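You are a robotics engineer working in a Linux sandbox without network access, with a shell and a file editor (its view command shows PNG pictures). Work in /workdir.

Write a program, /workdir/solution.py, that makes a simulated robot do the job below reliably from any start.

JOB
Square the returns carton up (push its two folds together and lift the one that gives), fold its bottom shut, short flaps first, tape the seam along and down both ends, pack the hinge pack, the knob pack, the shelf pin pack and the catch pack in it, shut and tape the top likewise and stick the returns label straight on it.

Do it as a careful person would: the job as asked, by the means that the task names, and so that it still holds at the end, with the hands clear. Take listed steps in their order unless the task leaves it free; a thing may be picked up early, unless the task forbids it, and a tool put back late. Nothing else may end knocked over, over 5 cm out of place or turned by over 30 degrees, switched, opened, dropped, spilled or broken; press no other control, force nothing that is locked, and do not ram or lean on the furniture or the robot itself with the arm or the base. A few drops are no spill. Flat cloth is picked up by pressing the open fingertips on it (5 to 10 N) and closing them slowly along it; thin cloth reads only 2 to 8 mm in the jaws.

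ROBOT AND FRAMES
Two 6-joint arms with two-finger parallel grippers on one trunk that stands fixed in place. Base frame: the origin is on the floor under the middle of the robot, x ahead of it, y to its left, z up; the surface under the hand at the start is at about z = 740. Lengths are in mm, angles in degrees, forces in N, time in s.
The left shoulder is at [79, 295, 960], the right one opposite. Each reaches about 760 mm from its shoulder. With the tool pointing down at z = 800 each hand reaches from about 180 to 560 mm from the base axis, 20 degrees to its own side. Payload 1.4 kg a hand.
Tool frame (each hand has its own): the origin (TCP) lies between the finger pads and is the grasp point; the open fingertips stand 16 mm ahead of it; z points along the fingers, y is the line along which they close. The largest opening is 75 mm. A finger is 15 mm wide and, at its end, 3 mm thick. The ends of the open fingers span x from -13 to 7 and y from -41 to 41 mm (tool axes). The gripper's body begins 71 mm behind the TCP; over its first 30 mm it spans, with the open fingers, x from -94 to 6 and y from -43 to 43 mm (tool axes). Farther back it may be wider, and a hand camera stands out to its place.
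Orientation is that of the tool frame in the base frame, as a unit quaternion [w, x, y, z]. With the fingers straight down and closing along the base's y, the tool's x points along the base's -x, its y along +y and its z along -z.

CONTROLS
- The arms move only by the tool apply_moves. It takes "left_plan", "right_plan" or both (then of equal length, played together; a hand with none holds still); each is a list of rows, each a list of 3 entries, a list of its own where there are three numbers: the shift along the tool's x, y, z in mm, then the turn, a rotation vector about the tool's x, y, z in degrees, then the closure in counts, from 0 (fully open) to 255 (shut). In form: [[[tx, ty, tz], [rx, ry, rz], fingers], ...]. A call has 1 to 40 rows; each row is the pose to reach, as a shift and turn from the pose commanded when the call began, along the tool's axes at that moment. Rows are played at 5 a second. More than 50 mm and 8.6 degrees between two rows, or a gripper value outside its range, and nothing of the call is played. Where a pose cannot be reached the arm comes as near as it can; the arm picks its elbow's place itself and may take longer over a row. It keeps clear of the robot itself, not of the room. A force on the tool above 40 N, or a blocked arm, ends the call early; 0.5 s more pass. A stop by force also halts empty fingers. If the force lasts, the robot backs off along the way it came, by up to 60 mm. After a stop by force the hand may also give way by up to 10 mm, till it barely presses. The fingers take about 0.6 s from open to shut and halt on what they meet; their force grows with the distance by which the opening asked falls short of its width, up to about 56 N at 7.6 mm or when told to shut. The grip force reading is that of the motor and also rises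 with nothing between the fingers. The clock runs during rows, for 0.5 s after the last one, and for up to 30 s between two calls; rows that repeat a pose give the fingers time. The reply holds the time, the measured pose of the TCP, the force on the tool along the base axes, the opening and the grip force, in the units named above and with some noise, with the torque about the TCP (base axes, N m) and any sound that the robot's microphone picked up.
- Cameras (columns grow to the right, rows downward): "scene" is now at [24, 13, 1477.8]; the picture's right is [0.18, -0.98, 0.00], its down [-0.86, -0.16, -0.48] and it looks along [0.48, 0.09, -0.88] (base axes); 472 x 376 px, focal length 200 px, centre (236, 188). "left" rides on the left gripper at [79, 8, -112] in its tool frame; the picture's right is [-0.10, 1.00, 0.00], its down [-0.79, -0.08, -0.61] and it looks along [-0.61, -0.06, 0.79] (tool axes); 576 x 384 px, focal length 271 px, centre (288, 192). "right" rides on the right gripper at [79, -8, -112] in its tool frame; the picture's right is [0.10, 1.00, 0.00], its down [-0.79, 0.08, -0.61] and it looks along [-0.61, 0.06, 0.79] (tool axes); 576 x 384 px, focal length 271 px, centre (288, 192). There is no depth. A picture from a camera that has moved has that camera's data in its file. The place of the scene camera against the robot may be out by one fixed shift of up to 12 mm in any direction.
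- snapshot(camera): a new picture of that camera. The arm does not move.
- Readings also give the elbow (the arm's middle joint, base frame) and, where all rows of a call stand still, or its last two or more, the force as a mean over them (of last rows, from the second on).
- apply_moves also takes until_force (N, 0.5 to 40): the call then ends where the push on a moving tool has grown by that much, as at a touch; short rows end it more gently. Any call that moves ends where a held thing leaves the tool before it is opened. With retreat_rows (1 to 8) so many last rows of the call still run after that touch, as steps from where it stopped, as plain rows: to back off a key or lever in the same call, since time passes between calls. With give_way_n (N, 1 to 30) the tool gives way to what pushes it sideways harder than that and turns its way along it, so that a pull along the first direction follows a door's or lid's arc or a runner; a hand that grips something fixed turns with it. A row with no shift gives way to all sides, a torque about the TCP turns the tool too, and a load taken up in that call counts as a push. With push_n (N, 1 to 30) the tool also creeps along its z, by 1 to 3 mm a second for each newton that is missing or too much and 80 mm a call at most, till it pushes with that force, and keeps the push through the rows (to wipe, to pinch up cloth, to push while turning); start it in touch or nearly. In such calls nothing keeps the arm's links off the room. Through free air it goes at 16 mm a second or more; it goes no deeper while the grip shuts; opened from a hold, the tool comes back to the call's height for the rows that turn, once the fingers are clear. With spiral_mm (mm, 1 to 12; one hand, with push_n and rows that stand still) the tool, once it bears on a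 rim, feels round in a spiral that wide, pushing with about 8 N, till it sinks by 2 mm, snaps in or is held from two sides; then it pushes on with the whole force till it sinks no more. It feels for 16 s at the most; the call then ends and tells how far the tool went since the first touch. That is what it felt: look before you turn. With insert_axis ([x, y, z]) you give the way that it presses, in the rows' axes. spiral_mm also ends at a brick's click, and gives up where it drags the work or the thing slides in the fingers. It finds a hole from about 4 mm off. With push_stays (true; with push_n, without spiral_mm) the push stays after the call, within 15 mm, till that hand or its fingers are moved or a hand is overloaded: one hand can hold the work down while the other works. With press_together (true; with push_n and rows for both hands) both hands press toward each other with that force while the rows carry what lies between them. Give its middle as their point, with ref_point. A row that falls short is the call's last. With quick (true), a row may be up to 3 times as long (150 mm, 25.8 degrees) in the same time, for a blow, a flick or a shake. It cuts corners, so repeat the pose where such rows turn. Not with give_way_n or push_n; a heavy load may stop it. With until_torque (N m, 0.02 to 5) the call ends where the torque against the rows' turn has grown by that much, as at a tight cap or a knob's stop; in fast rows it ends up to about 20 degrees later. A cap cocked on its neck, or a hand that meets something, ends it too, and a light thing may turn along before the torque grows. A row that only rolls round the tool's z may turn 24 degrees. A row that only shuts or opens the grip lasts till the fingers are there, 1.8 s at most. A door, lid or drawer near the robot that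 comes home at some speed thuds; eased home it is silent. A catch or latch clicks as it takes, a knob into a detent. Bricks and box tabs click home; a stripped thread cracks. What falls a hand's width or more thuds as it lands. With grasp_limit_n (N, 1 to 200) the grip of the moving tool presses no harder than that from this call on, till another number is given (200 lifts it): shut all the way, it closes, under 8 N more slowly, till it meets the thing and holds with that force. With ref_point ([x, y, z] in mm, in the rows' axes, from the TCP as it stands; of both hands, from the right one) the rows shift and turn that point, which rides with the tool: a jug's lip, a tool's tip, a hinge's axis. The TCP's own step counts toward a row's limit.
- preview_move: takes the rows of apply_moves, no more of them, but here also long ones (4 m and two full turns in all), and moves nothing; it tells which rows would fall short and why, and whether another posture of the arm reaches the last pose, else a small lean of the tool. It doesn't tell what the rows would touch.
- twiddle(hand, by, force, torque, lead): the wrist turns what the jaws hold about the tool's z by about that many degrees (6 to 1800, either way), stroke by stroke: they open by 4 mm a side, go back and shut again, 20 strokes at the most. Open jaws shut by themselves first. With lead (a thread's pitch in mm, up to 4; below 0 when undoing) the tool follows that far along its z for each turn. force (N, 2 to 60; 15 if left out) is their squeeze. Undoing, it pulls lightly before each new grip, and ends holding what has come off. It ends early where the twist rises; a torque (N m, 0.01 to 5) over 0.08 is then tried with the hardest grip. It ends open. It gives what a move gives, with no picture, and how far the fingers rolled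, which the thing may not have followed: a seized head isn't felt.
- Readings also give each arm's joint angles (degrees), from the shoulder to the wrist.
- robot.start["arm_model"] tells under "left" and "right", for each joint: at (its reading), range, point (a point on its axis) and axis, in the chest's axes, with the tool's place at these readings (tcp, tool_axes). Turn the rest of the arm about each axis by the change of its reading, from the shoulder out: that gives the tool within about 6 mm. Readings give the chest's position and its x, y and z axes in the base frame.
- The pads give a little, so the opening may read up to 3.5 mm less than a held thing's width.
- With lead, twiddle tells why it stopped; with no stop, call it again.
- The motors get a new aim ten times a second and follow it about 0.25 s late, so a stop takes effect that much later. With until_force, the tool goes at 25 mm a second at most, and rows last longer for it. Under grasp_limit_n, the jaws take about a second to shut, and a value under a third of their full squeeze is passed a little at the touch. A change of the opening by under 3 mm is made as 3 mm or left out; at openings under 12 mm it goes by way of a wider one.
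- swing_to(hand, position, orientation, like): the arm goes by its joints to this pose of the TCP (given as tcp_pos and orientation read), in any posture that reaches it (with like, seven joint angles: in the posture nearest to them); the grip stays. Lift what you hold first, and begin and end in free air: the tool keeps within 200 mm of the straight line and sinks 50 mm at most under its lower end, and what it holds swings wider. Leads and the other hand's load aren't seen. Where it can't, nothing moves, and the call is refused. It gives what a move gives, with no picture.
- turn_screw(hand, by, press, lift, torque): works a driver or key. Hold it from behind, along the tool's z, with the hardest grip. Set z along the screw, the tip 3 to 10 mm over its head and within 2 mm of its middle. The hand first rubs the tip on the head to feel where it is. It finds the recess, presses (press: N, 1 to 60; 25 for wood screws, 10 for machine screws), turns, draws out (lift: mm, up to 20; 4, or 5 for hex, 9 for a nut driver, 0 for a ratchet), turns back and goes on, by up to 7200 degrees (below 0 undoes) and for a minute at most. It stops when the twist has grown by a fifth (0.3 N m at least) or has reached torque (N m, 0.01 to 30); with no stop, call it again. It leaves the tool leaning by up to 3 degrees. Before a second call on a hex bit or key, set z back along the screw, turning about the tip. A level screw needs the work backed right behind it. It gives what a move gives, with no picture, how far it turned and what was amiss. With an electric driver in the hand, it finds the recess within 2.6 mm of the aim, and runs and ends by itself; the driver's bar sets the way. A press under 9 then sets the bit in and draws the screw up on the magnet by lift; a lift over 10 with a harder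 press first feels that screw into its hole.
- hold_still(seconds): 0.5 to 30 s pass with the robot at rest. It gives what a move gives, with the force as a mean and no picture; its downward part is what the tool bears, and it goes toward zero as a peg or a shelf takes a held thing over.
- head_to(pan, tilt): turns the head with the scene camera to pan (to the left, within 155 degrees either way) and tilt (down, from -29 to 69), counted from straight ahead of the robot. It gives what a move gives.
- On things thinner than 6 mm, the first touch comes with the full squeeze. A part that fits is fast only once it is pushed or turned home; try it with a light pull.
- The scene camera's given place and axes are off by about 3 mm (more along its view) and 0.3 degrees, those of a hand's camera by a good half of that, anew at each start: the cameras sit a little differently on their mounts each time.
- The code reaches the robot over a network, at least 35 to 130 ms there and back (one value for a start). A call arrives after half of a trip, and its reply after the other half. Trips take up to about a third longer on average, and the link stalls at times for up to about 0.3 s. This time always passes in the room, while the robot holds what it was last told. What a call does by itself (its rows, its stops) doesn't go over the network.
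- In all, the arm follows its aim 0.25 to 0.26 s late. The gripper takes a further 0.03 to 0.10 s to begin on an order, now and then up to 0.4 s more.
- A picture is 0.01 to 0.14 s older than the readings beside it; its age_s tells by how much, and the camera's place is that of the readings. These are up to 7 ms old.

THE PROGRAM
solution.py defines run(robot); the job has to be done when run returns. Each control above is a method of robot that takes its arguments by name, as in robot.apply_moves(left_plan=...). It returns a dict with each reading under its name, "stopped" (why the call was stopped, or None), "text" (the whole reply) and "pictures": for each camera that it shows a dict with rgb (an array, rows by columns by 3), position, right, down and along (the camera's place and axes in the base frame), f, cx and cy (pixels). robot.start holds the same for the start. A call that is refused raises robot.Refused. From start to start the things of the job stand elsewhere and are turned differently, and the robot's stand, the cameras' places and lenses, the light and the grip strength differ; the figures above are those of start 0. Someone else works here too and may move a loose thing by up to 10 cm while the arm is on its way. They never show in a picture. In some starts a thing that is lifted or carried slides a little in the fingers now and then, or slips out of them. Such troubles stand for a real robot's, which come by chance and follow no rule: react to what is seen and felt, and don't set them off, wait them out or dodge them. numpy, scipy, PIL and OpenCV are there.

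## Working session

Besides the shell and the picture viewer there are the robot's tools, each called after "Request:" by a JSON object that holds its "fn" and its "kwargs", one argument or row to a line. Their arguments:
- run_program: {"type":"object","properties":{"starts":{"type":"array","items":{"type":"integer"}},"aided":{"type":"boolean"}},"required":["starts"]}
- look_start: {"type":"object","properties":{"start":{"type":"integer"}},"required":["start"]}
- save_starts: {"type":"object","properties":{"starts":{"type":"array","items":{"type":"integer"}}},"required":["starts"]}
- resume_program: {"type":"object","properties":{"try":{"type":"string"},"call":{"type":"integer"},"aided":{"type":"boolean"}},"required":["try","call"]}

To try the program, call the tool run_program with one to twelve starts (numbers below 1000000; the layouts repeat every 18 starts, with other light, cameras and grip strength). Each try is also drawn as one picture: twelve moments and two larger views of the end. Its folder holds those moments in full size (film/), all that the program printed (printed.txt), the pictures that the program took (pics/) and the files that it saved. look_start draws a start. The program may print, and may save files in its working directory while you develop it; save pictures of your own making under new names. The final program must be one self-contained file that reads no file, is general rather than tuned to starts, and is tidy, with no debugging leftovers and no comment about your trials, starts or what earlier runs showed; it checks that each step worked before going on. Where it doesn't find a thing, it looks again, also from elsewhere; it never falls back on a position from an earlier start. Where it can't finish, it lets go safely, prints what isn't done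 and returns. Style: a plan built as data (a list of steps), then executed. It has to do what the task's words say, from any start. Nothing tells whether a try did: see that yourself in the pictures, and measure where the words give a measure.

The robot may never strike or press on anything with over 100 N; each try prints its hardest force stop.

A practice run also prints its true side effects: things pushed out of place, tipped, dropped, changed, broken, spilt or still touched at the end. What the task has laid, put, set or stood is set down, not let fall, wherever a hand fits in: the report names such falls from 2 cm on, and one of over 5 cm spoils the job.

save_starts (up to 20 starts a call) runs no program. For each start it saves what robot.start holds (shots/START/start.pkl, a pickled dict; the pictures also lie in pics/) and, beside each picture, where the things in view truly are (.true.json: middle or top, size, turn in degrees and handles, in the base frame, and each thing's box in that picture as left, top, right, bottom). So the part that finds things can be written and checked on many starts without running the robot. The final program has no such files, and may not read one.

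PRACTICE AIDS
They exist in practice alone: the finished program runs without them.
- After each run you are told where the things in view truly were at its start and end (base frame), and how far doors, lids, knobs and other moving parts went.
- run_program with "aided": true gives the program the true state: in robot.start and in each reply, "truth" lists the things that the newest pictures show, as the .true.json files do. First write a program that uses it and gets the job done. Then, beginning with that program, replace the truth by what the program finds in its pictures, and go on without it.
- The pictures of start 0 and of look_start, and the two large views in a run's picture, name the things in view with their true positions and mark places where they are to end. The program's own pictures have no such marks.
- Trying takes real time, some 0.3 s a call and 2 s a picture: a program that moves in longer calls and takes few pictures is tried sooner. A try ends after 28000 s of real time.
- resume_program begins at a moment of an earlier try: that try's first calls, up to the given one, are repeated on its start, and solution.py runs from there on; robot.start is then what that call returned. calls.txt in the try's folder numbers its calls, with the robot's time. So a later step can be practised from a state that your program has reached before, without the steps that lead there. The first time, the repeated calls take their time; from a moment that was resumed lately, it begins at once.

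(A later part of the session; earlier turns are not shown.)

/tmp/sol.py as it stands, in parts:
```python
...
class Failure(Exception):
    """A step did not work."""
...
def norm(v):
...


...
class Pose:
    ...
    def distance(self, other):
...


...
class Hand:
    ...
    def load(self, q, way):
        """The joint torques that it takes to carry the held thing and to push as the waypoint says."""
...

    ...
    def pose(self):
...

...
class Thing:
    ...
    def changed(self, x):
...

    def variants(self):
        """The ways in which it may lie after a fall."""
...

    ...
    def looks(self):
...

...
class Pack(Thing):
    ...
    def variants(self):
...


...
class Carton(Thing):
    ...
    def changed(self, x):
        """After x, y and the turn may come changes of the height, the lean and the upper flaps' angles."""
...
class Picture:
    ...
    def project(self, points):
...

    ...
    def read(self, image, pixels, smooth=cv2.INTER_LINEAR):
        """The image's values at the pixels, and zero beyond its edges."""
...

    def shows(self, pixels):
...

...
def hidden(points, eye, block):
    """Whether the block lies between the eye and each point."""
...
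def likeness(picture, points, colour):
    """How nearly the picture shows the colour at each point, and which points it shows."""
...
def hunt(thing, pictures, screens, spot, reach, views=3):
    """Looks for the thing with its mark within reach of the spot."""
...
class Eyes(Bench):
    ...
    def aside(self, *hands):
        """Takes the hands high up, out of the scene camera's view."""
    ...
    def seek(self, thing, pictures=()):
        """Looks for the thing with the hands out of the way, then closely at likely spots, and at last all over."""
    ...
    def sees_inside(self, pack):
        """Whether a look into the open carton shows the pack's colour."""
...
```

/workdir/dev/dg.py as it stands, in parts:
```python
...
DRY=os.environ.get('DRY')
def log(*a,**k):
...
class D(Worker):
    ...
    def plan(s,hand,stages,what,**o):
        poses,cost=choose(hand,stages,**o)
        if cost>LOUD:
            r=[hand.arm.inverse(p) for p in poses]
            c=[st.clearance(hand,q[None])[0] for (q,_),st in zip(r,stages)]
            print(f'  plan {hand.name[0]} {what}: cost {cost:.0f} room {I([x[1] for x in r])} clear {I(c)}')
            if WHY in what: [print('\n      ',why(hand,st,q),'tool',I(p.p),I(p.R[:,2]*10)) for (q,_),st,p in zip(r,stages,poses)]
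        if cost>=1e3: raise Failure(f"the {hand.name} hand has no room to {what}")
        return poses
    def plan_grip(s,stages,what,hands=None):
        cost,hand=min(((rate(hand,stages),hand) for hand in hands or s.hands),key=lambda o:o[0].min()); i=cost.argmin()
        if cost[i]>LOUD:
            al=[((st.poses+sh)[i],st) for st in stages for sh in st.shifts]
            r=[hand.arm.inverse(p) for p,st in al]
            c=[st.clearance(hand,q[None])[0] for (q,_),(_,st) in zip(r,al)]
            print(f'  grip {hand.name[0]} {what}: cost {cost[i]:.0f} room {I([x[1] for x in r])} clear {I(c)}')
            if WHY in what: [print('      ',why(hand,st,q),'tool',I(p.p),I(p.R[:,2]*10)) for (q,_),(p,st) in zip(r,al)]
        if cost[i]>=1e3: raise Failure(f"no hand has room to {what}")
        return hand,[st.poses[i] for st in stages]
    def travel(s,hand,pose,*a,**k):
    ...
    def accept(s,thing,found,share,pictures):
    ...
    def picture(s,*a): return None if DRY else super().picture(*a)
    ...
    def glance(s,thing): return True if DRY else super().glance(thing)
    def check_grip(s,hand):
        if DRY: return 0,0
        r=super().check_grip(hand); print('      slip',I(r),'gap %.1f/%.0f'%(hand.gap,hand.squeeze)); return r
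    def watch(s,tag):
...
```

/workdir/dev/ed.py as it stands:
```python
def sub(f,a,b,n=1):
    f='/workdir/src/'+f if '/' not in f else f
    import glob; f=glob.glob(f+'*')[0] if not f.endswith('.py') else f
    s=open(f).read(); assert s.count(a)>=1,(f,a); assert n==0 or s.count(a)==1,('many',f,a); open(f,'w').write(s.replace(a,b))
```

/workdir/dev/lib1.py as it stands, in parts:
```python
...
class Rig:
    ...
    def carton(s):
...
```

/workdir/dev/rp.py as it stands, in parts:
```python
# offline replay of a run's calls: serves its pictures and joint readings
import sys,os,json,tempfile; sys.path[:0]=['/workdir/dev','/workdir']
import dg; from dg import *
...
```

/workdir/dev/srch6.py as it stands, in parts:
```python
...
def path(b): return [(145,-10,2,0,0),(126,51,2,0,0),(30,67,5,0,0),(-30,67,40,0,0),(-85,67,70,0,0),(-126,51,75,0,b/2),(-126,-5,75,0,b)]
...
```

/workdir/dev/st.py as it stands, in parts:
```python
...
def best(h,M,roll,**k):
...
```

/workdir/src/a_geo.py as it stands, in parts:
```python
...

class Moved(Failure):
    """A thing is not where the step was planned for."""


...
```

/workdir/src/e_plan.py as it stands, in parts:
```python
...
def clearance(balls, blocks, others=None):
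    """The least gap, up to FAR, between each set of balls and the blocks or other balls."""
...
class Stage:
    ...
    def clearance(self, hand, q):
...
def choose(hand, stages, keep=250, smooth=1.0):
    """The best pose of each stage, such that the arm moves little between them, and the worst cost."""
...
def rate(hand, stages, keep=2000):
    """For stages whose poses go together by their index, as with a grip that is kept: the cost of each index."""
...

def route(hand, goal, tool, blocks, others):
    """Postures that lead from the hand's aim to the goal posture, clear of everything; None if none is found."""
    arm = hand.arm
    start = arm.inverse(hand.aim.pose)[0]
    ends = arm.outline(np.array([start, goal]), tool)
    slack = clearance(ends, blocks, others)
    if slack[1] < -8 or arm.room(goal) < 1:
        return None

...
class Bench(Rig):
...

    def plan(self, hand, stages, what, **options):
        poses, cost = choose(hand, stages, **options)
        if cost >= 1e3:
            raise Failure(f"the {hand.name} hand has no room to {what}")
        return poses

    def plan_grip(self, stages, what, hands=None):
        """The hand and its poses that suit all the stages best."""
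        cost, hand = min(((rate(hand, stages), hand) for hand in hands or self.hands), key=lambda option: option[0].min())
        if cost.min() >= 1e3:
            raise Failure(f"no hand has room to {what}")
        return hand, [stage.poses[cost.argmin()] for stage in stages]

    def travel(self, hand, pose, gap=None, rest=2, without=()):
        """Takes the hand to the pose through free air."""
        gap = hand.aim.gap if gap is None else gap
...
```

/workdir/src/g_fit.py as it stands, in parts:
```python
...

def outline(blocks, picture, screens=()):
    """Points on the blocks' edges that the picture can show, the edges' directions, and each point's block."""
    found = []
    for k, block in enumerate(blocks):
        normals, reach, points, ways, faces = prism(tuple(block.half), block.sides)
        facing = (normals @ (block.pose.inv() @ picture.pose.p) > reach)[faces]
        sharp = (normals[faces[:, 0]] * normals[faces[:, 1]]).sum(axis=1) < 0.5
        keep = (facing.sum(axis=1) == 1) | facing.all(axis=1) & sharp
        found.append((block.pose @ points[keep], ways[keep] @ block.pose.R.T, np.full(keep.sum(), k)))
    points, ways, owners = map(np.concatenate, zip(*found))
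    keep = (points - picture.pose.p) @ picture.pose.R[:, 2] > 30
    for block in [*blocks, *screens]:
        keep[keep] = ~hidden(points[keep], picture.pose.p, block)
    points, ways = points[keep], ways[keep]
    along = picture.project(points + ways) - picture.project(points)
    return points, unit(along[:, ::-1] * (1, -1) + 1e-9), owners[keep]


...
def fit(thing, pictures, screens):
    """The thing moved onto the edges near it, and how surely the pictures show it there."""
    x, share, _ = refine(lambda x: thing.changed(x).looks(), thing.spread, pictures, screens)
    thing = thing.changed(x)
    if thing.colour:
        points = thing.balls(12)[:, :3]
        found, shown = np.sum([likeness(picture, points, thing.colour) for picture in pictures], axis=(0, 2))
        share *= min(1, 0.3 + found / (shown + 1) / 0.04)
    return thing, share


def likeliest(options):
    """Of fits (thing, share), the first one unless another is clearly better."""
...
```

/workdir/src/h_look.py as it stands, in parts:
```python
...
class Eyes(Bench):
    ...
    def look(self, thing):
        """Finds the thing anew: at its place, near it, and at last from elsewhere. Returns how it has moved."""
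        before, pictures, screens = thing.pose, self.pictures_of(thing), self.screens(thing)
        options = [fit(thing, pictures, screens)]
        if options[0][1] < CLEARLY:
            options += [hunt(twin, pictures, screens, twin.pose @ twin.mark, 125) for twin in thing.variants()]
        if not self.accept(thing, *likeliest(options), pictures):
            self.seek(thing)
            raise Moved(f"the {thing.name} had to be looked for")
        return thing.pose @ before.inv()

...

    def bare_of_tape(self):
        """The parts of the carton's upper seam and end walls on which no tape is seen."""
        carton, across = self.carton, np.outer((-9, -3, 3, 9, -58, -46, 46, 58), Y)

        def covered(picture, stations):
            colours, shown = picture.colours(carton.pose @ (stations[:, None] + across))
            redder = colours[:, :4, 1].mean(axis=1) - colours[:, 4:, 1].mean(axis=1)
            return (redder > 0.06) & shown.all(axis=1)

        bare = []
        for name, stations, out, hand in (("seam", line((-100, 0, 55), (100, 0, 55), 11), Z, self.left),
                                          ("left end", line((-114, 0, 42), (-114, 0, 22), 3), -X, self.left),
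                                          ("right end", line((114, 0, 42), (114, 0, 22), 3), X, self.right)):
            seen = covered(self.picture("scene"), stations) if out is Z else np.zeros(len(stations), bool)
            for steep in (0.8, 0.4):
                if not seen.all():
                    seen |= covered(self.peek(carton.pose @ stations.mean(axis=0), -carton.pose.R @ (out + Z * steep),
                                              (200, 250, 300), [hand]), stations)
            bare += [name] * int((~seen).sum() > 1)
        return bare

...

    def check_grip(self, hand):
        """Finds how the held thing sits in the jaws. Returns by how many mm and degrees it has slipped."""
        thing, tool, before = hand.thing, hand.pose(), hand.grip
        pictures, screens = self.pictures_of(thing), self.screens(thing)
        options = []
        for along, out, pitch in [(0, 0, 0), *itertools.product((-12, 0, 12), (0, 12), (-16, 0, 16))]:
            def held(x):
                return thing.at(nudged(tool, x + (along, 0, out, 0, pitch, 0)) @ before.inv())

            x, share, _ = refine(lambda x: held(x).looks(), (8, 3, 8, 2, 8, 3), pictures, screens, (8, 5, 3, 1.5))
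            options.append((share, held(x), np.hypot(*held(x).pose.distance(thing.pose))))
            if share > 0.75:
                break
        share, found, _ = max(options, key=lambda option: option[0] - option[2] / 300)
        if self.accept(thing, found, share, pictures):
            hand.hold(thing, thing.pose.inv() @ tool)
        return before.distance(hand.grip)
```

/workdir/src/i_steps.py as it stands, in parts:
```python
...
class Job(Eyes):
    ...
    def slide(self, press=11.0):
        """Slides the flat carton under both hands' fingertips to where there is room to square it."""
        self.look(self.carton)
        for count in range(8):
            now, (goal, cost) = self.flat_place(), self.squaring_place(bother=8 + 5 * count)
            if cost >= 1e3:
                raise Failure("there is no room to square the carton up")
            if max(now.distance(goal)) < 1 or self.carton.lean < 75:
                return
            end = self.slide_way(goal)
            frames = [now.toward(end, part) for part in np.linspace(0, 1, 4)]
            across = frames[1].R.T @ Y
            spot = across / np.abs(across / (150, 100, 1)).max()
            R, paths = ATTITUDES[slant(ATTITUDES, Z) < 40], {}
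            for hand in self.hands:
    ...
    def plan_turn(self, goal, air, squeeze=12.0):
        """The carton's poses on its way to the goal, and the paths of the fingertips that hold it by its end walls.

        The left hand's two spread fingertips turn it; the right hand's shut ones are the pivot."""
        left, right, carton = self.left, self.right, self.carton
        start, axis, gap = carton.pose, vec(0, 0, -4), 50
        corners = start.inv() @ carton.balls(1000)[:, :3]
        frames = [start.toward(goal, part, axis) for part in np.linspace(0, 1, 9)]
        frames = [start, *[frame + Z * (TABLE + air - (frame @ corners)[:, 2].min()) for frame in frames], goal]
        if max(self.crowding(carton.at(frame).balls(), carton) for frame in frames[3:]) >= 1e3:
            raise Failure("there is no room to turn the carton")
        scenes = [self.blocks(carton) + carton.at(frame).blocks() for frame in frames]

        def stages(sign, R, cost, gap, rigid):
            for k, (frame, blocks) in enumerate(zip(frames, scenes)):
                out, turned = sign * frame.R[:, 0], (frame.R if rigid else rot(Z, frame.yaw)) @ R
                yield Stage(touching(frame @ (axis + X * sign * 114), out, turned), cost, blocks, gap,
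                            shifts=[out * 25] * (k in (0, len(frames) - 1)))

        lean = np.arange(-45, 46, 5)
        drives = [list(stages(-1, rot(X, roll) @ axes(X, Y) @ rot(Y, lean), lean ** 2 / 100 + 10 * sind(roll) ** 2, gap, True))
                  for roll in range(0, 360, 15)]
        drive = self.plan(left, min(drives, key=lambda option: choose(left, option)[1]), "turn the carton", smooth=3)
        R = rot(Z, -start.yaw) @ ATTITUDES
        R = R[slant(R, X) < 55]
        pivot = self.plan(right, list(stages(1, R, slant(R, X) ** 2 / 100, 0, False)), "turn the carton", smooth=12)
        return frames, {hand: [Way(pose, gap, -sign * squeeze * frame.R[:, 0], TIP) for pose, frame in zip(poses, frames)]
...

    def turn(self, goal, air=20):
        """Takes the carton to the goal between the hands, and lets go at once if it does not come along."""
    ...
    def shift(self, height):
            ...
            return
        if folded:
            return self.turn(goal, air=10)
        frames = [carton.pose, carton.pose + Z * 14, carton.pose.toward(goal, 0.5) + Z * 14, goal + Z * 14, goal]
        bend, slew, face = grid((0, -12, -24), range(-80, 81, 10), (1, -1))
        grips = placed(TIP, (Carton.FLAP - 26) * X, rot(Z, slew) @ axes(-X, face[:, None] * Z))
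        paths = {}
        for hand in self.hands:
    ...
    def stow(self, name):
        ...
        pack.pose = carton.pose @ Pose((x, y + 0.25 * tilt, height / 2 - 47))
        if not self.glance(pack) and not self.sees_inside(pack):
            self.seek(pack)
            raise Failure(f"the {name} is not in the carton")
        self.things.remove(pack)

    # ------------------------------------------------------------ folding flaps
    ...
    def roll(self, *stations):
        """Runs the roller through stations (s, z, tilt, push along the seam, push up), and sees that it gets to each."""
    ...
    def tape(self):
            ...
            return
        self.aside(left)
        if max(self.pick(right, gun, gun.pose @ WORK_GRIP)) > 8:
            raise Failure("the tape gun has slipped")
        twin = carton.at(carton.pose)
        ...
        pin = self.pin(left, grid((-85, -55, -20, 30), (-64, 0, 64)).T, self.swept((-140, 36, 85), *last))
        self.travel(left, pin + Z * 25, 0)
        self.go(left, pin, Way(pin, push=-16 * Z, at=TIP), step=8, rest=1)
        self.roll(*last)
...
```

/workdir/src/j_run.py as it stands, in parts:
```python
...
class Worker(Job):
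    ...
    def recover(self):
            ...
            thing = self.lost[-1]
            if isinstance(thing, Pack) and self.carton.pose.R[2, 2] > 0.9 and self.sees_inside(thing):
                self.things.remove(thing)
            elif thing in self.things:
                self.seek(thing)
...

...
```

```bash
cd /workdir; cat > /tmp/e.py <<'EOF'
import sys; sys.path.insert(0,'/workdir/dev')
from ed import sub
sub('a','''class Moved(Failure):
''','''class NoRoom(Failure):
    """The arms cannot do a thing where it is wanted."""


class Moved(Failure):
''')
sub('e','''    def plan(self, hand, stages, what, **options):
        poses, cost = choose(hand, stages, **options)
        if cost >= 1e3:
            raise Failure(f"the {hand.name} hand has no room to {what}")
        return poses

    def plan_grip(self, stages, what, hands=None):
        """The hand and its poses that suit all the stages best."""
        cost, hand = min(((rate(hand, stages), hand) for hand in hands or self.hands), key=lambda option: option[0].min())
        if cost.min() >= 1e3:
            raise Failure(f"no hand has room to {what}")
        return hand, [stage.poses[cost.argmin()] for stage in stages]
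''','''    def plan(self, hand, stages, what, **options):
        for _ in ever_closer(stages):
            poses, cost = choose(hand, stages, **options)
            if cost < 1e3:
                return poses
        raise NoRoom(f"the {hand.name} hand has no room to {what}")

    def plan_grip(self, stages, what, hands=None):
        """The hand and its poses that suit all the stages best."""
        for _ in ever_closer(stages):
            cost, hand = min(((rate(hand, stages), hand) for hand in hands or self.hands), key=lambda option: option[0].min())
            if cost.min() < 1e3:
                return hand, [stage.poses[cost.argmin()] for stage in stages]
        raise NoRoom(f"no hand has room to {what}")
''')
sub('e','''def route(hand''','''def ever_closer(stages):
    """Tries for a plan: first with the full margins round the arm, then with less of them."""
    for extra in (0, 4, 4):
        for stage in stages:
            stage.leeway += extra
        yield


def route(hand''')
sub('i','raise Failure("there is no room to turn the carton")','raise NoRoom("there is no room to turn the carton")')
sub('i','raise Failure("there is no room to square the carton up")','raise NoRoom("there is no room to square the carton up")')
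sub('i','''        if folded:
            return self.turn(goal, air=10)
''','''        if folded:
            with contextlib.suppress(NoRoom):
                self.turn(goal, air=10)
            return
''')
sub('g','''    thing = thing.changed(x)
    if thing.colour:
        points = thing.balls(12)[:, :3]
        found, shown = np.sum([likeness(picture, points, thing.colour) for picture in pictures], axis=(0, 2))
        share *= min(1, 0.3 + found / (shown + 1) / 0.04)
    return thing, share
''','''    thing = thing.changed(x)
    balls = np.vstack([block.balls(12 if thing.colour else 30) for block in thing.looks()])
    seen = [balls[unscreened(balls[:, :3], picture, screens), :3] for picture in pictures]
    share *= min(1, 0.5 + max(map(len, seen)) / len(balls) / 0.4) * (0.75 if clearance(balls, screens) < -9 else 1)
    if thing.colour:
        found = sum(likeness(picture, points, thing.colour)[0].sum() for picture, points in zip(pictures, seen))
        share *= min(1, 0.3 + found / (sum(map(len, seen)) + 1) / 0.04)
    return thing, share
''')
sub('g','''def outline(blocks''','''def unscreened(points, picture, screens):
    """Which points the picture shows with none of the blocks before them."""
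    return picture.shows(picture.project(points)) & ~np.any([hidden(points, picture.pose.p, block) for block in screens], axis=0)


def outline(blocks''')
EOF
python3 /tmp/e.py; cat dev/rp.py; grep -n "look" runs/099_start*/log.txt | awk '$5>0.6' | grep -E "moved ([3-9][0-9]|[0-9]{3}) " | cut -c1-170 | head -30
```

```text
# offline replay of a run's calls: serves its pictures and joint readings
import sys,os,json,tempfile; sys.path[:0]=['/workdir/dev','/workdir']
import dg; from dg import *
import j_run
dg.print=j_run.print=print=builtins.print
class End(BaseException): pass
class Replay:
    class Refused(Exception): pass
    def __init__(s,run,call=0):
        s.dir=glob.glob(f'/workdir/runs/{run}*')[0]; s.n=call; s.mem={}
        with open(s.dir+'/states.pk','rb') as f:
            while f.peek(1): k,v=pickle.load(f); s.mem[k]=v
        s.kinds={int(l.split()[0]):l.split()[3] for l in open(s.dir+'/calls.txt') if l[0].isdigit()}
        s.pics=sorted(p for p in glob.glob(s.dir+'/pics/*.png') if '/000_' not in p)
        s.start=pickle.load(open('/workdir/shots/%d/start.pkl'%(int(s.dir.split('start')[-1])%18),'rb')); s.r=dict(s.start,text='',stopped=None,truth=None); s.load()
        s.start=dict(s.r)
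    def load(s):
        ks=[k for k in s.mem if k<=s.n]
        if ks:
            for h in pickle.loads(zlib.decompress(s.mem[max(ks)]))[1]['hands']:
                s.r[h.name+'_joint angles']=list(np.insert(h.q,2,0)); s.r[h.name+'_finger_gap']=h.gap; s.r[h.name+'_contact_force']=h.force; s.r[h.name+'_finger_force']=h.squeeze
    def step(s,kind):
        s.n+=1
        if s.kinds.get(s.n)!=kind: print('replay ends at',s.n,s.kinds.get(s.n),kind); raise End
        s.load(); return dict(s.r)
    def apply_moves(s,**k): return s.step('apply_moves')
    def swing_to(s,**k): return s.step('swing_to')
    def head_to(s,**k): return s.step('head_to')
    def hold_still(s,**k): return s.step('hold_still')
    def shot(s,n):
        k=sum(1 for c,v in s.kinds.items() if v=='snapshot' and c>n); p=s.pics[len(s.pics)-1-k]
        return p.split('_')[-1][:-4],dict(json.load(open(p[:-3]+'json')),rgb=cv2.imread(p)[:,:,::-1].copy())
    def snapshot(s,camera):
        r=s.step('snapshot'); c,shot=s.shot(s.n)
        if c!=camera: print('replay: other camera',s.n,c,camera); raise End
        return dict(r,pictures={c:shot})
def at(run,call):
    os.chdir(tempfile.mkdtemp()); g=D(Replay(run,call)); g.mem={}; g.cheat=False
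    if call: g.resume(run,call)
    return g
runs/099_start19/log.txt:19:   look 88 slr 0.72 carton 391 -235 746 y-90 [88 0 0 0 0] ERR 1 1 0|-1 -0 -0 [0 0 0 -0 0] moved 89 1
runs/099_start19/log.txt:94:   look 348 slr 0.77 carton 362 -235 824 y-80 [1 90 90 90 90] ERR 2 -1 1|1 0 0 [0 0 0 -0 -0] moved 38 90
runs/099_start19/log.txt:124:   look 436 sr 0.68 knob p 271 -57 775 y-71 ERR 3 -2 16|0 0 80 moved 93 79
runs/099_start19/log.txt:125:   look 438 s 0.71 knob p 271 -57 759 y-143 ERR 2 -2 0|0 0 7 moved 92 6
runs/099_start19/log.txt:227:   look 723 s 0.62 carton 445 -112 791 y-109 [-1 83 74 106 104] moved 125 16
runs/099_start20/log.txt:15:   look 65 slr 0.72 carton 337 -201 746 y-76 [88 0 0 0 0] ERR 1 0 1|-1 -0 -0 [0 0 0 0 0] moved 62 13
runs/099_start20/log.txt:17:   look 78 slr 0.69 carton 339 -200 746 y-77 [88 0 0 0 0] ERR -0 0 1|-1 -0 0 [0 0 0 0 0] moved 62 13
runs/099_start20/log.txt:19:   look 91 slr 0.71 carton 339 -197 746 y-79 [88 0 0 0 0] ERR -0 0 1|-1 -0 0 [0 0 0 0 0] moved 63 11
runs/099_start20/log.txt:21:   look 104 slr 0.70 carton 346 -197 746 y-81 [88 0 0 0 0] ERR -1 -0 1|-1 -0 0 [0 0 0 0 0] moved 56 10
runs/099_start20/log.txt:23:   look 117 slr 0.70 carton 354 -198 746 y-82 [88 0 0 0 0] ERR 1 0 1|-1 -0 -0 [-0 0 0 0 0] moved 49 9
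runs/099_start20/log.txt:25:   look 130 slr 0.68 carton 361 -198 746 y-84 [88 0 0 0 0] ERR 1 -0 1|-1 -0 0 [-0 0 0 0 0] moved 41 7
runs/099_start20/log.txt:27:   look 143 slr 0.66 carton 364 -199 746 y-82 [88 0 0 0 0] ERR 0 0 1|-1 -0 -0 [0 0 0 0 0] moved 38 8
runs/099_start20/log.txt:29:   look 156 slr 0.67 carton 363 -200 746 y-81 [88 0 0 0 0] ERR -0 -1 1|-1 -0 0 [0 0 0 0 0] moved 38 9
runs/099_start20/log.txt:35:   look 177 slr 0.69 carton 365 -199 746 y-83 [88 0 0 0 0] ERR 0 -0 1|-1 -0 -0 [-0 0 0 0 0] moved 36 7
runs/099_start20/log.txt:37:   look 190 slr 0.68 carton 364 -197 746 y-83 [88 0 0 0 0] ERR 0 0 1|-1 -0 0 [0 0 0 0 0] moved 36 7
runs/099_start20/log.txt:39:   look 204 slr 0.71 carton 366 -197 746 y-86 [88 0 0 0 0] ERR 1 1 -0|-1 -0 -0 [0 0 0 0 0] moved 35 4
runs/099_start20/log.txt:41:   look 217 slr 0.73 carton 366 -197 746 y-86 [88 0 0 0 0] ERR 1 -0 0|-1 -0 0 [-0 0 0 0 0] moved 35 4
runs/099_start20/log.txt:43:   look 231 slr 0.67 carton 367 -195 746 y-88 [88 0 0 0 0] ERR 1 0 1|-1 -0 0 [0 0 0 0 0] moved 34 2
runs/099_start20/log.txt:45:   look 245 slr 0.73 carton 368 -195 746 y-88 [88 0 0 0 0] ERR 1 -0 0|-1 -0 0 [0 0 0 0 0] moved 34 2
runs/099_start20/log.txt:47:   look 258 slr 0.73 carton 366 -194 746 y-87 [88 0 0 0 0] ERR 1 1 0|-1 -0 0 [0 0 0 0 0] moved 35 3
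runs/099_start20/log.txt:49:   look 271 slr 0.72 carton 366 -194 746 y-87 [88 0 0 0 0] ERR 1 -0 0|-1 -0 -0 [0 0 0 0 0] moved 35 3
runs/099_start20/log.txt:55:   look 292 slr 0.72 carton 364 -195 746 y-87 [88 0 0 0 0] ERR 0 -1 0|-1 -0 0 [0 0 0 0 0] moved 36 3
runs/099_start20/log.txt:57:   look 305 slr 0.71 carton 367 -194 746 y-88 [88 0 0 0 0] ERR 0 0 0|-1 -0 0 [0 0 0 0 0] moved 34 1
runs/099_start20/log.txt:59:   look 318 slr 0.71 carton 368 -195 746 y-87 [88 0 0 0 0] ERR 2 0 0|-1 -0 -0 [0 0 0 0 0] moved 34 3
runs/099_start20/log.txt:61:   look 331 slr 0.72 carton 367 -194 746 y-89 [88 0 0 0 0] ERR 0 0 0|-1 -0 0 [0 0 0 0 0] moved 34 1
runs/099_start20/log.txt:63:   look 344 slr 0.71 carton 367 -194 746 y-87 [88 0 0 0 0] ERR 1 -0 0|-1 -0 -0 [0 0 0 0 0] moved 34 3
runs/099_start20/log.txt:69:   look 383 slr 0.73 carton 370 -195 746 y-87 [88 0 0 0 0] ERR 1 0 0|-1 -0 -0 [0 0 0 0 0] moved 32 3
runs/099_start20/log.txt:75:   look 404 slr 0.73 carton 366 -195 746 y-87 [88 0 0 0 0] ERR 1 -1 0|-1 -0 0 [0 0 0 0 0] moved 35 3
runs/099_start20/log.txt:77:   look 417 slr 0.73 carton 363 -196 746 y-82 [88 0 0 0 0] ERR -1 -0 0|-1 -0 -0 [0 0 0 0 0] moved 38 8
runs/099_start20/log.txt:79:   look 430 slr 0.70 carton 369 -196 746 y-83 [88 0 0 0 0] ERR 0 0 0|-1 -0 -0 [0 0 0 0 0] moved 33 7
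```

```bash
cd /workdir; cat > dev/reg.py <<'EOF'
# regression of fit() over saved looks
import os,sys,re; os.environ['DRY']='1'; sys.path[:0]=['/workdir/dev']
from dg import *
for d in sorted(glob.glob('/workdir/runs/'+sys.argv[1]+'*')):
    L={int(m[1]):(float(m[2]),m[3]) for m in re.finditer(r'look (\d+) \w+ ([\d.]+) (.*)',open(d+'/log.txt').read())}
    for n,(old,txt) in L.items():
        if old<.5: continue
        try: k=pickle.load(open(f'{d}/look{n}.pk','rb'))
        except Exception as e: continue
        th=k['found']; P=k['pictures']; S=k['screens']
        balls=np.vstack([b.balls(12 if th.colour else 30) for b in th.looks()])
        fr=max(unscreened(balls[:,:3],p,S).mean() for p in P); c=clearance(balls,S)
        if fr<.25 or c<-5: print(d[-11:],n,old,'seen %.2f clear %.0f'%(fr,c),txt[:90])
EOF
python3 dev/reg.py 099 | head -50
```

```text
099_start21 322 0.71 seen 0.17 clear -1 carton 693 -111 872 y-88 [5 90 90 90 90] moved 285 8
099_start21 329 0.7 seen 0.15 clear -1 carton 693 -112 871 y-87 [6 90 90 90 90] moved 2 0
099_start21 330 0.71 seen 0.14 clear -1 carton 695 -112 871 y-88 [6 90 90 90 90] moved 2 0
099_start21 337 0.71 seen 0.14 clear -1 carton 693 -120 870 y-87 [12 90 90 90 90] moved 8 1
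099_start21 338 0.7 seen 0.14 clear -1 carton 692 -123 869 y-87 [15 90 90 90 90] moved 3 0
099_start21 345 0.69 seen 0.13 clear -1 carton 694 -125 869 y-87 [16 90 90 90 90] moved 3 1
099_start21 346 0.7 seen 0.12 clear -1 carton 695 -126 868 y-88 [16 90 90 90 90] moved 2 0
099_start21 353 0.69 seen 0.12 clear -1 carton 695 -127 868 y-88 [17 90 90 90 90] moved 1 0
099_start21 354 0.69 seen 0.12 clear -1 carton 695 -127 867 y-88 [17 90 90 90 90] moved 1 0
099_start21 361 0.69 seen 0.11 clear -1 carton 696 -128 867 y-88 [17 90 90 90 90] moved 1 0
099_start21 362 0.69 seen 0.11 clear -1 carton 696 -128 866 y-88 [17 90 90 90 90] moved 0 0
099_start21 369 0.69 seen 0.11 clear -1 carton 696 -128 866 y-88 [17 90 90 90 90] moved 0 0
099_start21 370 0.69 seen 0.11 clear -1 carton 697 -128 866 y-88 [17 90 90 90 90] moved 1 0
099_start34 519 0.69 seen 0.52 clear -11 shelf  250 -719 755 y-162 ERR -105 -438 -7|0 0 -71 moved 446 71
099_start34 532 0.65 seen 0.60 clear -11 shelf  302 -691 755 y-148 ERR -52 -411 -7|0 0 -57 moved 60 14
099_start34 535 0.66 seen 0.58 clear -11 shelf  296 -699 755 y-155 ERR -58 -418 -7|0 0 -65 moved 51 7
099_start34 538 0.61 seen 0.60 clear -9 shelf  273 -701 755 y-160 ERR -82 -420 -7|0 0 -69 moved 30 2
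099_start34 541 0.69 seen 0.35 clear -20 shelf  375 -680 762 y-164 ERR 20 -399 0|0 0 -73 moved 131 2
```

```bash
cd /workdir; cat > /tmp/e.py <<'EOF'
import sys; sys.path.insert(0,'/workdir/dev')
from ed import sub
sub('g','min(1, 0.5 + max(map(len, seen)) / len(balls) / 0.4) * (0.75 if clearance(balls, screens) < -9 else 1)','min(1, 4 * max(map(len, seen)) / len(balls)) * (0.75 if clearance(balls, screens) < -7 else 1)')
sub('h','''            options += [hunt(twin, pictures, screens, twin.pose @ twin.mark, 125) for twin in thing.variants()]
''','''            for twin in thing.variants():
                found, share = hunt(twin, pictures, screens, twin.pose @ twin.mark, 125)
                options.append((found, share - 0.05 * (found.pose.distance(twin.pose)[0] > 30)))
''')
sub('h','''    def check_grip(self, hand):
        """Finds how the held thing sits in the jaws. Returns by how many mm and degrees it has slipped."""''','''    def check_grip(self, hand, least=0):
        """Finds how the held thing sits in the jaws. Returns its slip in mm and degrees, unless that is under least."""''')
sub('h','''        share, found, _ = max(options, key=lambda option: option[0] - option[2] / 300)
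        if self.accept(thing, found, share, pictures):''','''        share, found, slip = max(options, key=lambda option: option[0] - option[2] / 300)
        if slip >= least and self.accept(thing, found, share, pictures):''')
sub('i','''        if not self.glance(pack) and not self.sees_inside(pack):
            self.seek(pack)
            raise Failure(f"the {name} is not in the carton")
        self.things.remove(pack)
''','''        if not (self.glance(pack) or self.sees_inside(pack) or not self.lies_outside(pack)):
            raise Failure(f"the {name} is not in the carton")
        self.things.remove(pack)
''')
sub('i','if not (self.glance(pack) or self.sees_inside(pack) or not self.lies_outside(pack)):','if not self.glance(pack) and not self.sees_inside(pack) and self.lies_outside(pack):')
sub('h','''    def bare_of_tape(self):''','''    def lies_outside(self, pack):
        """Whether a search of the table finds the pack, and elsewhere than in the carton."""
        with contextlib.suppress(Failure):
            self.seek(pack)
            return (np.abs(self.carton.pose.inv() @ pack.pose.p)[:2] > (110, 80)).any()
        return False

    def bare_of_tape(self):''')
sub('j','''            if isinstance(thing, Pack) and self.carton.pose.R[2, 2] > 0.9 and self.sees_inside(thing):
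                self.things.remove(thing)
''','''            if isinstance(thing, Pack) and self.carton.pose.R[2, 2] > 0.9 and norm(thing.pose.p - self.carton.pose.p) < 260:
                if self.sees_inside(thing) or not self.lies_outside(thing):
                    self.things.remove(thing)
''')
sub('i','''        self.aside(left)
        self.roll((-10, 64, 30''','''        self.aside(left)
        self.check_grip(right, 7)
        self.roll((-10, 64, 30''')
sub('i','''        self.travel(left, pin + Z * 25, 0)
        self.go(left, pin, Way(pin, push=-16''','''        self.check_grip(right, 7)
        self.travel(left, pin + Z * 25, 0)
        self.go(left, pin, Way(pin, push=-16''')
f='/workdir/dev/dg.py'
sub(f,'''        poses,cost=choose(hand,stages,**o)
''','''        for n,_ in enumerate(ever_closer(stages)):
            poses,cost=choose(hand,stages,**o)
            if cost<1e3: break
        if n: print('  CLOSER',n,what)
''')
sub(f,'''        cost,hand=min(((rate(hand,stages),hand) for hand in hands or s.hands),key=lambda o:o[0].min()); i=cost.argmin()
''','''        for n,_ in enumerate(ever_closer(stages)):
            cost,hand=min(((rate(hand,stages),hand) for hand in hands or s.hands),key=lambda o:o[0].min()); i=cost.argmin()
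            if cost[i]<1e3: break
        if n: print('  CLOSER',n,what)
''')
sub(f,'raise Failure(f"the {hand.name} hand has no room','raise NoRoom(f"the {hand.name} hand has no room')
sub(f,'raise Failure(f"no hand has room','raise NoRoom(f"no hand has room')
sub(f,'''    def check_grip(s,hand):
        if DRY: return 0,0
        r=super().check_grip(hand)''','''    def check_grip(s,hand,*a):
        if DRY: return 0,0
        r=super().check_grip(hand,*a)''')
EOF
python3 /tmp/e.py; ./mk - 0 0 99; LOUD=60 W=330 ./drall
```

```text
 0 park_gun 350 -660 20 slide 410 -200 -90 stand_up 430 -120 -82 shift 134 shift 134 tape turn_over shift 55 440 -140 -86 shift 55 440 -140 795 -86 tape take_label stick_label inspect_label return_gun aside END 397 1009 done 
 1 park_gun 350 -660 20 slide 390 -250 -90 stand_up 430 -160 -86 shift 134 shift 134 tape turn_over shift 55 430 -180 -86 shift 55 430 -180 795 -86 tape take_label stick_label inspect_label return_gun aside END 388 981 done 
 2 park_gun 350 -660 20 slide 400 -200 -90 stand_up 430 -130 -86 shift 134 shift 134 tape turn_over shift 55 430 -150 -90 shift 55 430 -150 795 -90 tape take_label stick_label inspect_label return_gun aside END 397 1011 done 
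 3 park_gun 350 -660 20 slide 380 -260 -94 stand_up 400 -180 -90 shift 134 shift 134 tape turn_over shift 55 390 -160 -94 shift 55 390 -160 795 -94 tape take_label stick_label inspect_label return_gun aside END 388 982 done 
 4 park_gun 350 -660 20 slide 410 -230 -90 stand_up 430 -120 -82 shift 134 shift 134 tape turn_over shift 55 440 -140 -86 shift 55 440 -140 795 -86 tape take_label stick_label inspect_label return_gun aside END 397 1013 done 
 5 park_gun 350 -660 20 slide 393 -177 -90  grip l stand the carton up: cost 63 room 9 12 15 23 44 40 39 37 34 34 clear 6 6 24 13 8 8 8 7 6 40 stand_up 430 -120 -82 shift 134 shift 134 tape turn_over shift 55 440 -140 -86 shift 55 440 -140 795 -86 tape take_label stick_label inspect_label return_gun aside END 390 987 done 
 6 park_gun 350 -660 20 slide 410 -200 -94 stand_up 430 -130 -86 shift 134 shift 134 tape turn_over shift 55 440 -140 -86 shift 55 440 -140 795 -86 tape take_label stick_label inspect_label return_gun aside END 397 1007 done 
 7 park_gun 350 -660 20 slide 420 -210 -94 stand_up 420 -150 -86 shift 134 shift 134 tape turn_over shift 55 430 -150 -90 shift 55 430 -150 795 -90 tape take_label stick_label inspect_label return_gun aside END 388 986 done 
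 8 park_gun 350 -660 20 slide 410 -200 -94 stand_up 430 -120 -82 shift 134 shift 134 tape turn_over shift 55 440 -140 -86 shift 55 440 -140 795 -86 tape take_label stick_label inspect_label return_gun aside END 397 1001 done 
 9 park_gun 350 -660 20 slide 410 -230 -98 stand_up 400 -140 -78 shift 134 shift 134 tape turn_over shift 55 440 -140 -86 shift 55 440 -140 795 -86 tape take_label stick_label inspect_label return_gun aside END 406 1026 done 
 10 park_gun 350 -660 20 slide 410 -200 -94 stand_up 430 -120 -86 shift 134 shift 134 tape turn_over  grip l move the knob pack: cost 77 room 32 32 36 36 31 30 30 30 clear 11 6 5 25 11 15 15 16 shift 55 430 -150 -90 shift 55 430 -150 795 -90 tape take_label stick_label inspect_label return_gun aside END 401 1022 done 
 11 park_gun 350 -660 20 slide 410 -200 -94 stand_up 430 -120 -82 shift 134 shift 134 tape turn_over shift 55 440 -140 -86 shift 55 440 -140 795 -86 tape take_label stick_label inspect_label return_gun aside END 397 1005 done 
 12 park_gun 350 -660 20 slide 410 -200 -94 stand_up 430 -120 -82 shift 134 shift 134 tape turn_over shift 55 440 -140 -86 shift 55 440 -140 795 -86 tape take_label stick_label inspect_label return_gun aside END 397 1005 done 
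 13 park_gun 350 -660 20 slide 410 -196 -92 stand_up 430 -120 -82 shift 134 shift 134 tape turn_over shift 55 440 -140 -86 shift 55 440 -140 795 -86 tape take_label stick_label inspect_label return_gun aside END 406 1034 done 
 14 park_gun 350 -660 20 slide 410 -200 -94 stand_up 430 -120 -82 shift 134 shift 134 tape turn_over shift 55 440 -140 -86 shift 55 440 -140 795 -86 tape take_label stick_label inspect_label return_gun aside END 397 1009 done 
 15 park_gun 350 -660 20 slide 420 -220 -98 stand_up 430 -120 -82 shift 134 shift 134 tape turn_over shift 55 440 -140 -86 shift 55 440 -140 795 -86 tape take_label stick_label inspect_label return_gun aside END 386 976 done 
 16 park_gun 350 -660 20 slide 400 -230 -90 stand_up 430 -150 -86 shift 134 shift 134 tape turn_over shift 55 430 -160 -86 shift 55 430 -160 795 -86 tape take_label stick_label inspect_label return_gun aside END 399 1018 done 
 17 park_gun 350 -660 20 slide 400 -240 -94 stand_up 430 -140 -82 shift 134 shift 134 tape turn_over shift 55 440 -150 -86 shift 55 440 -150 795 -86 tape take_label stick_label inspect_label return_gun aside END 387 994 done 
```

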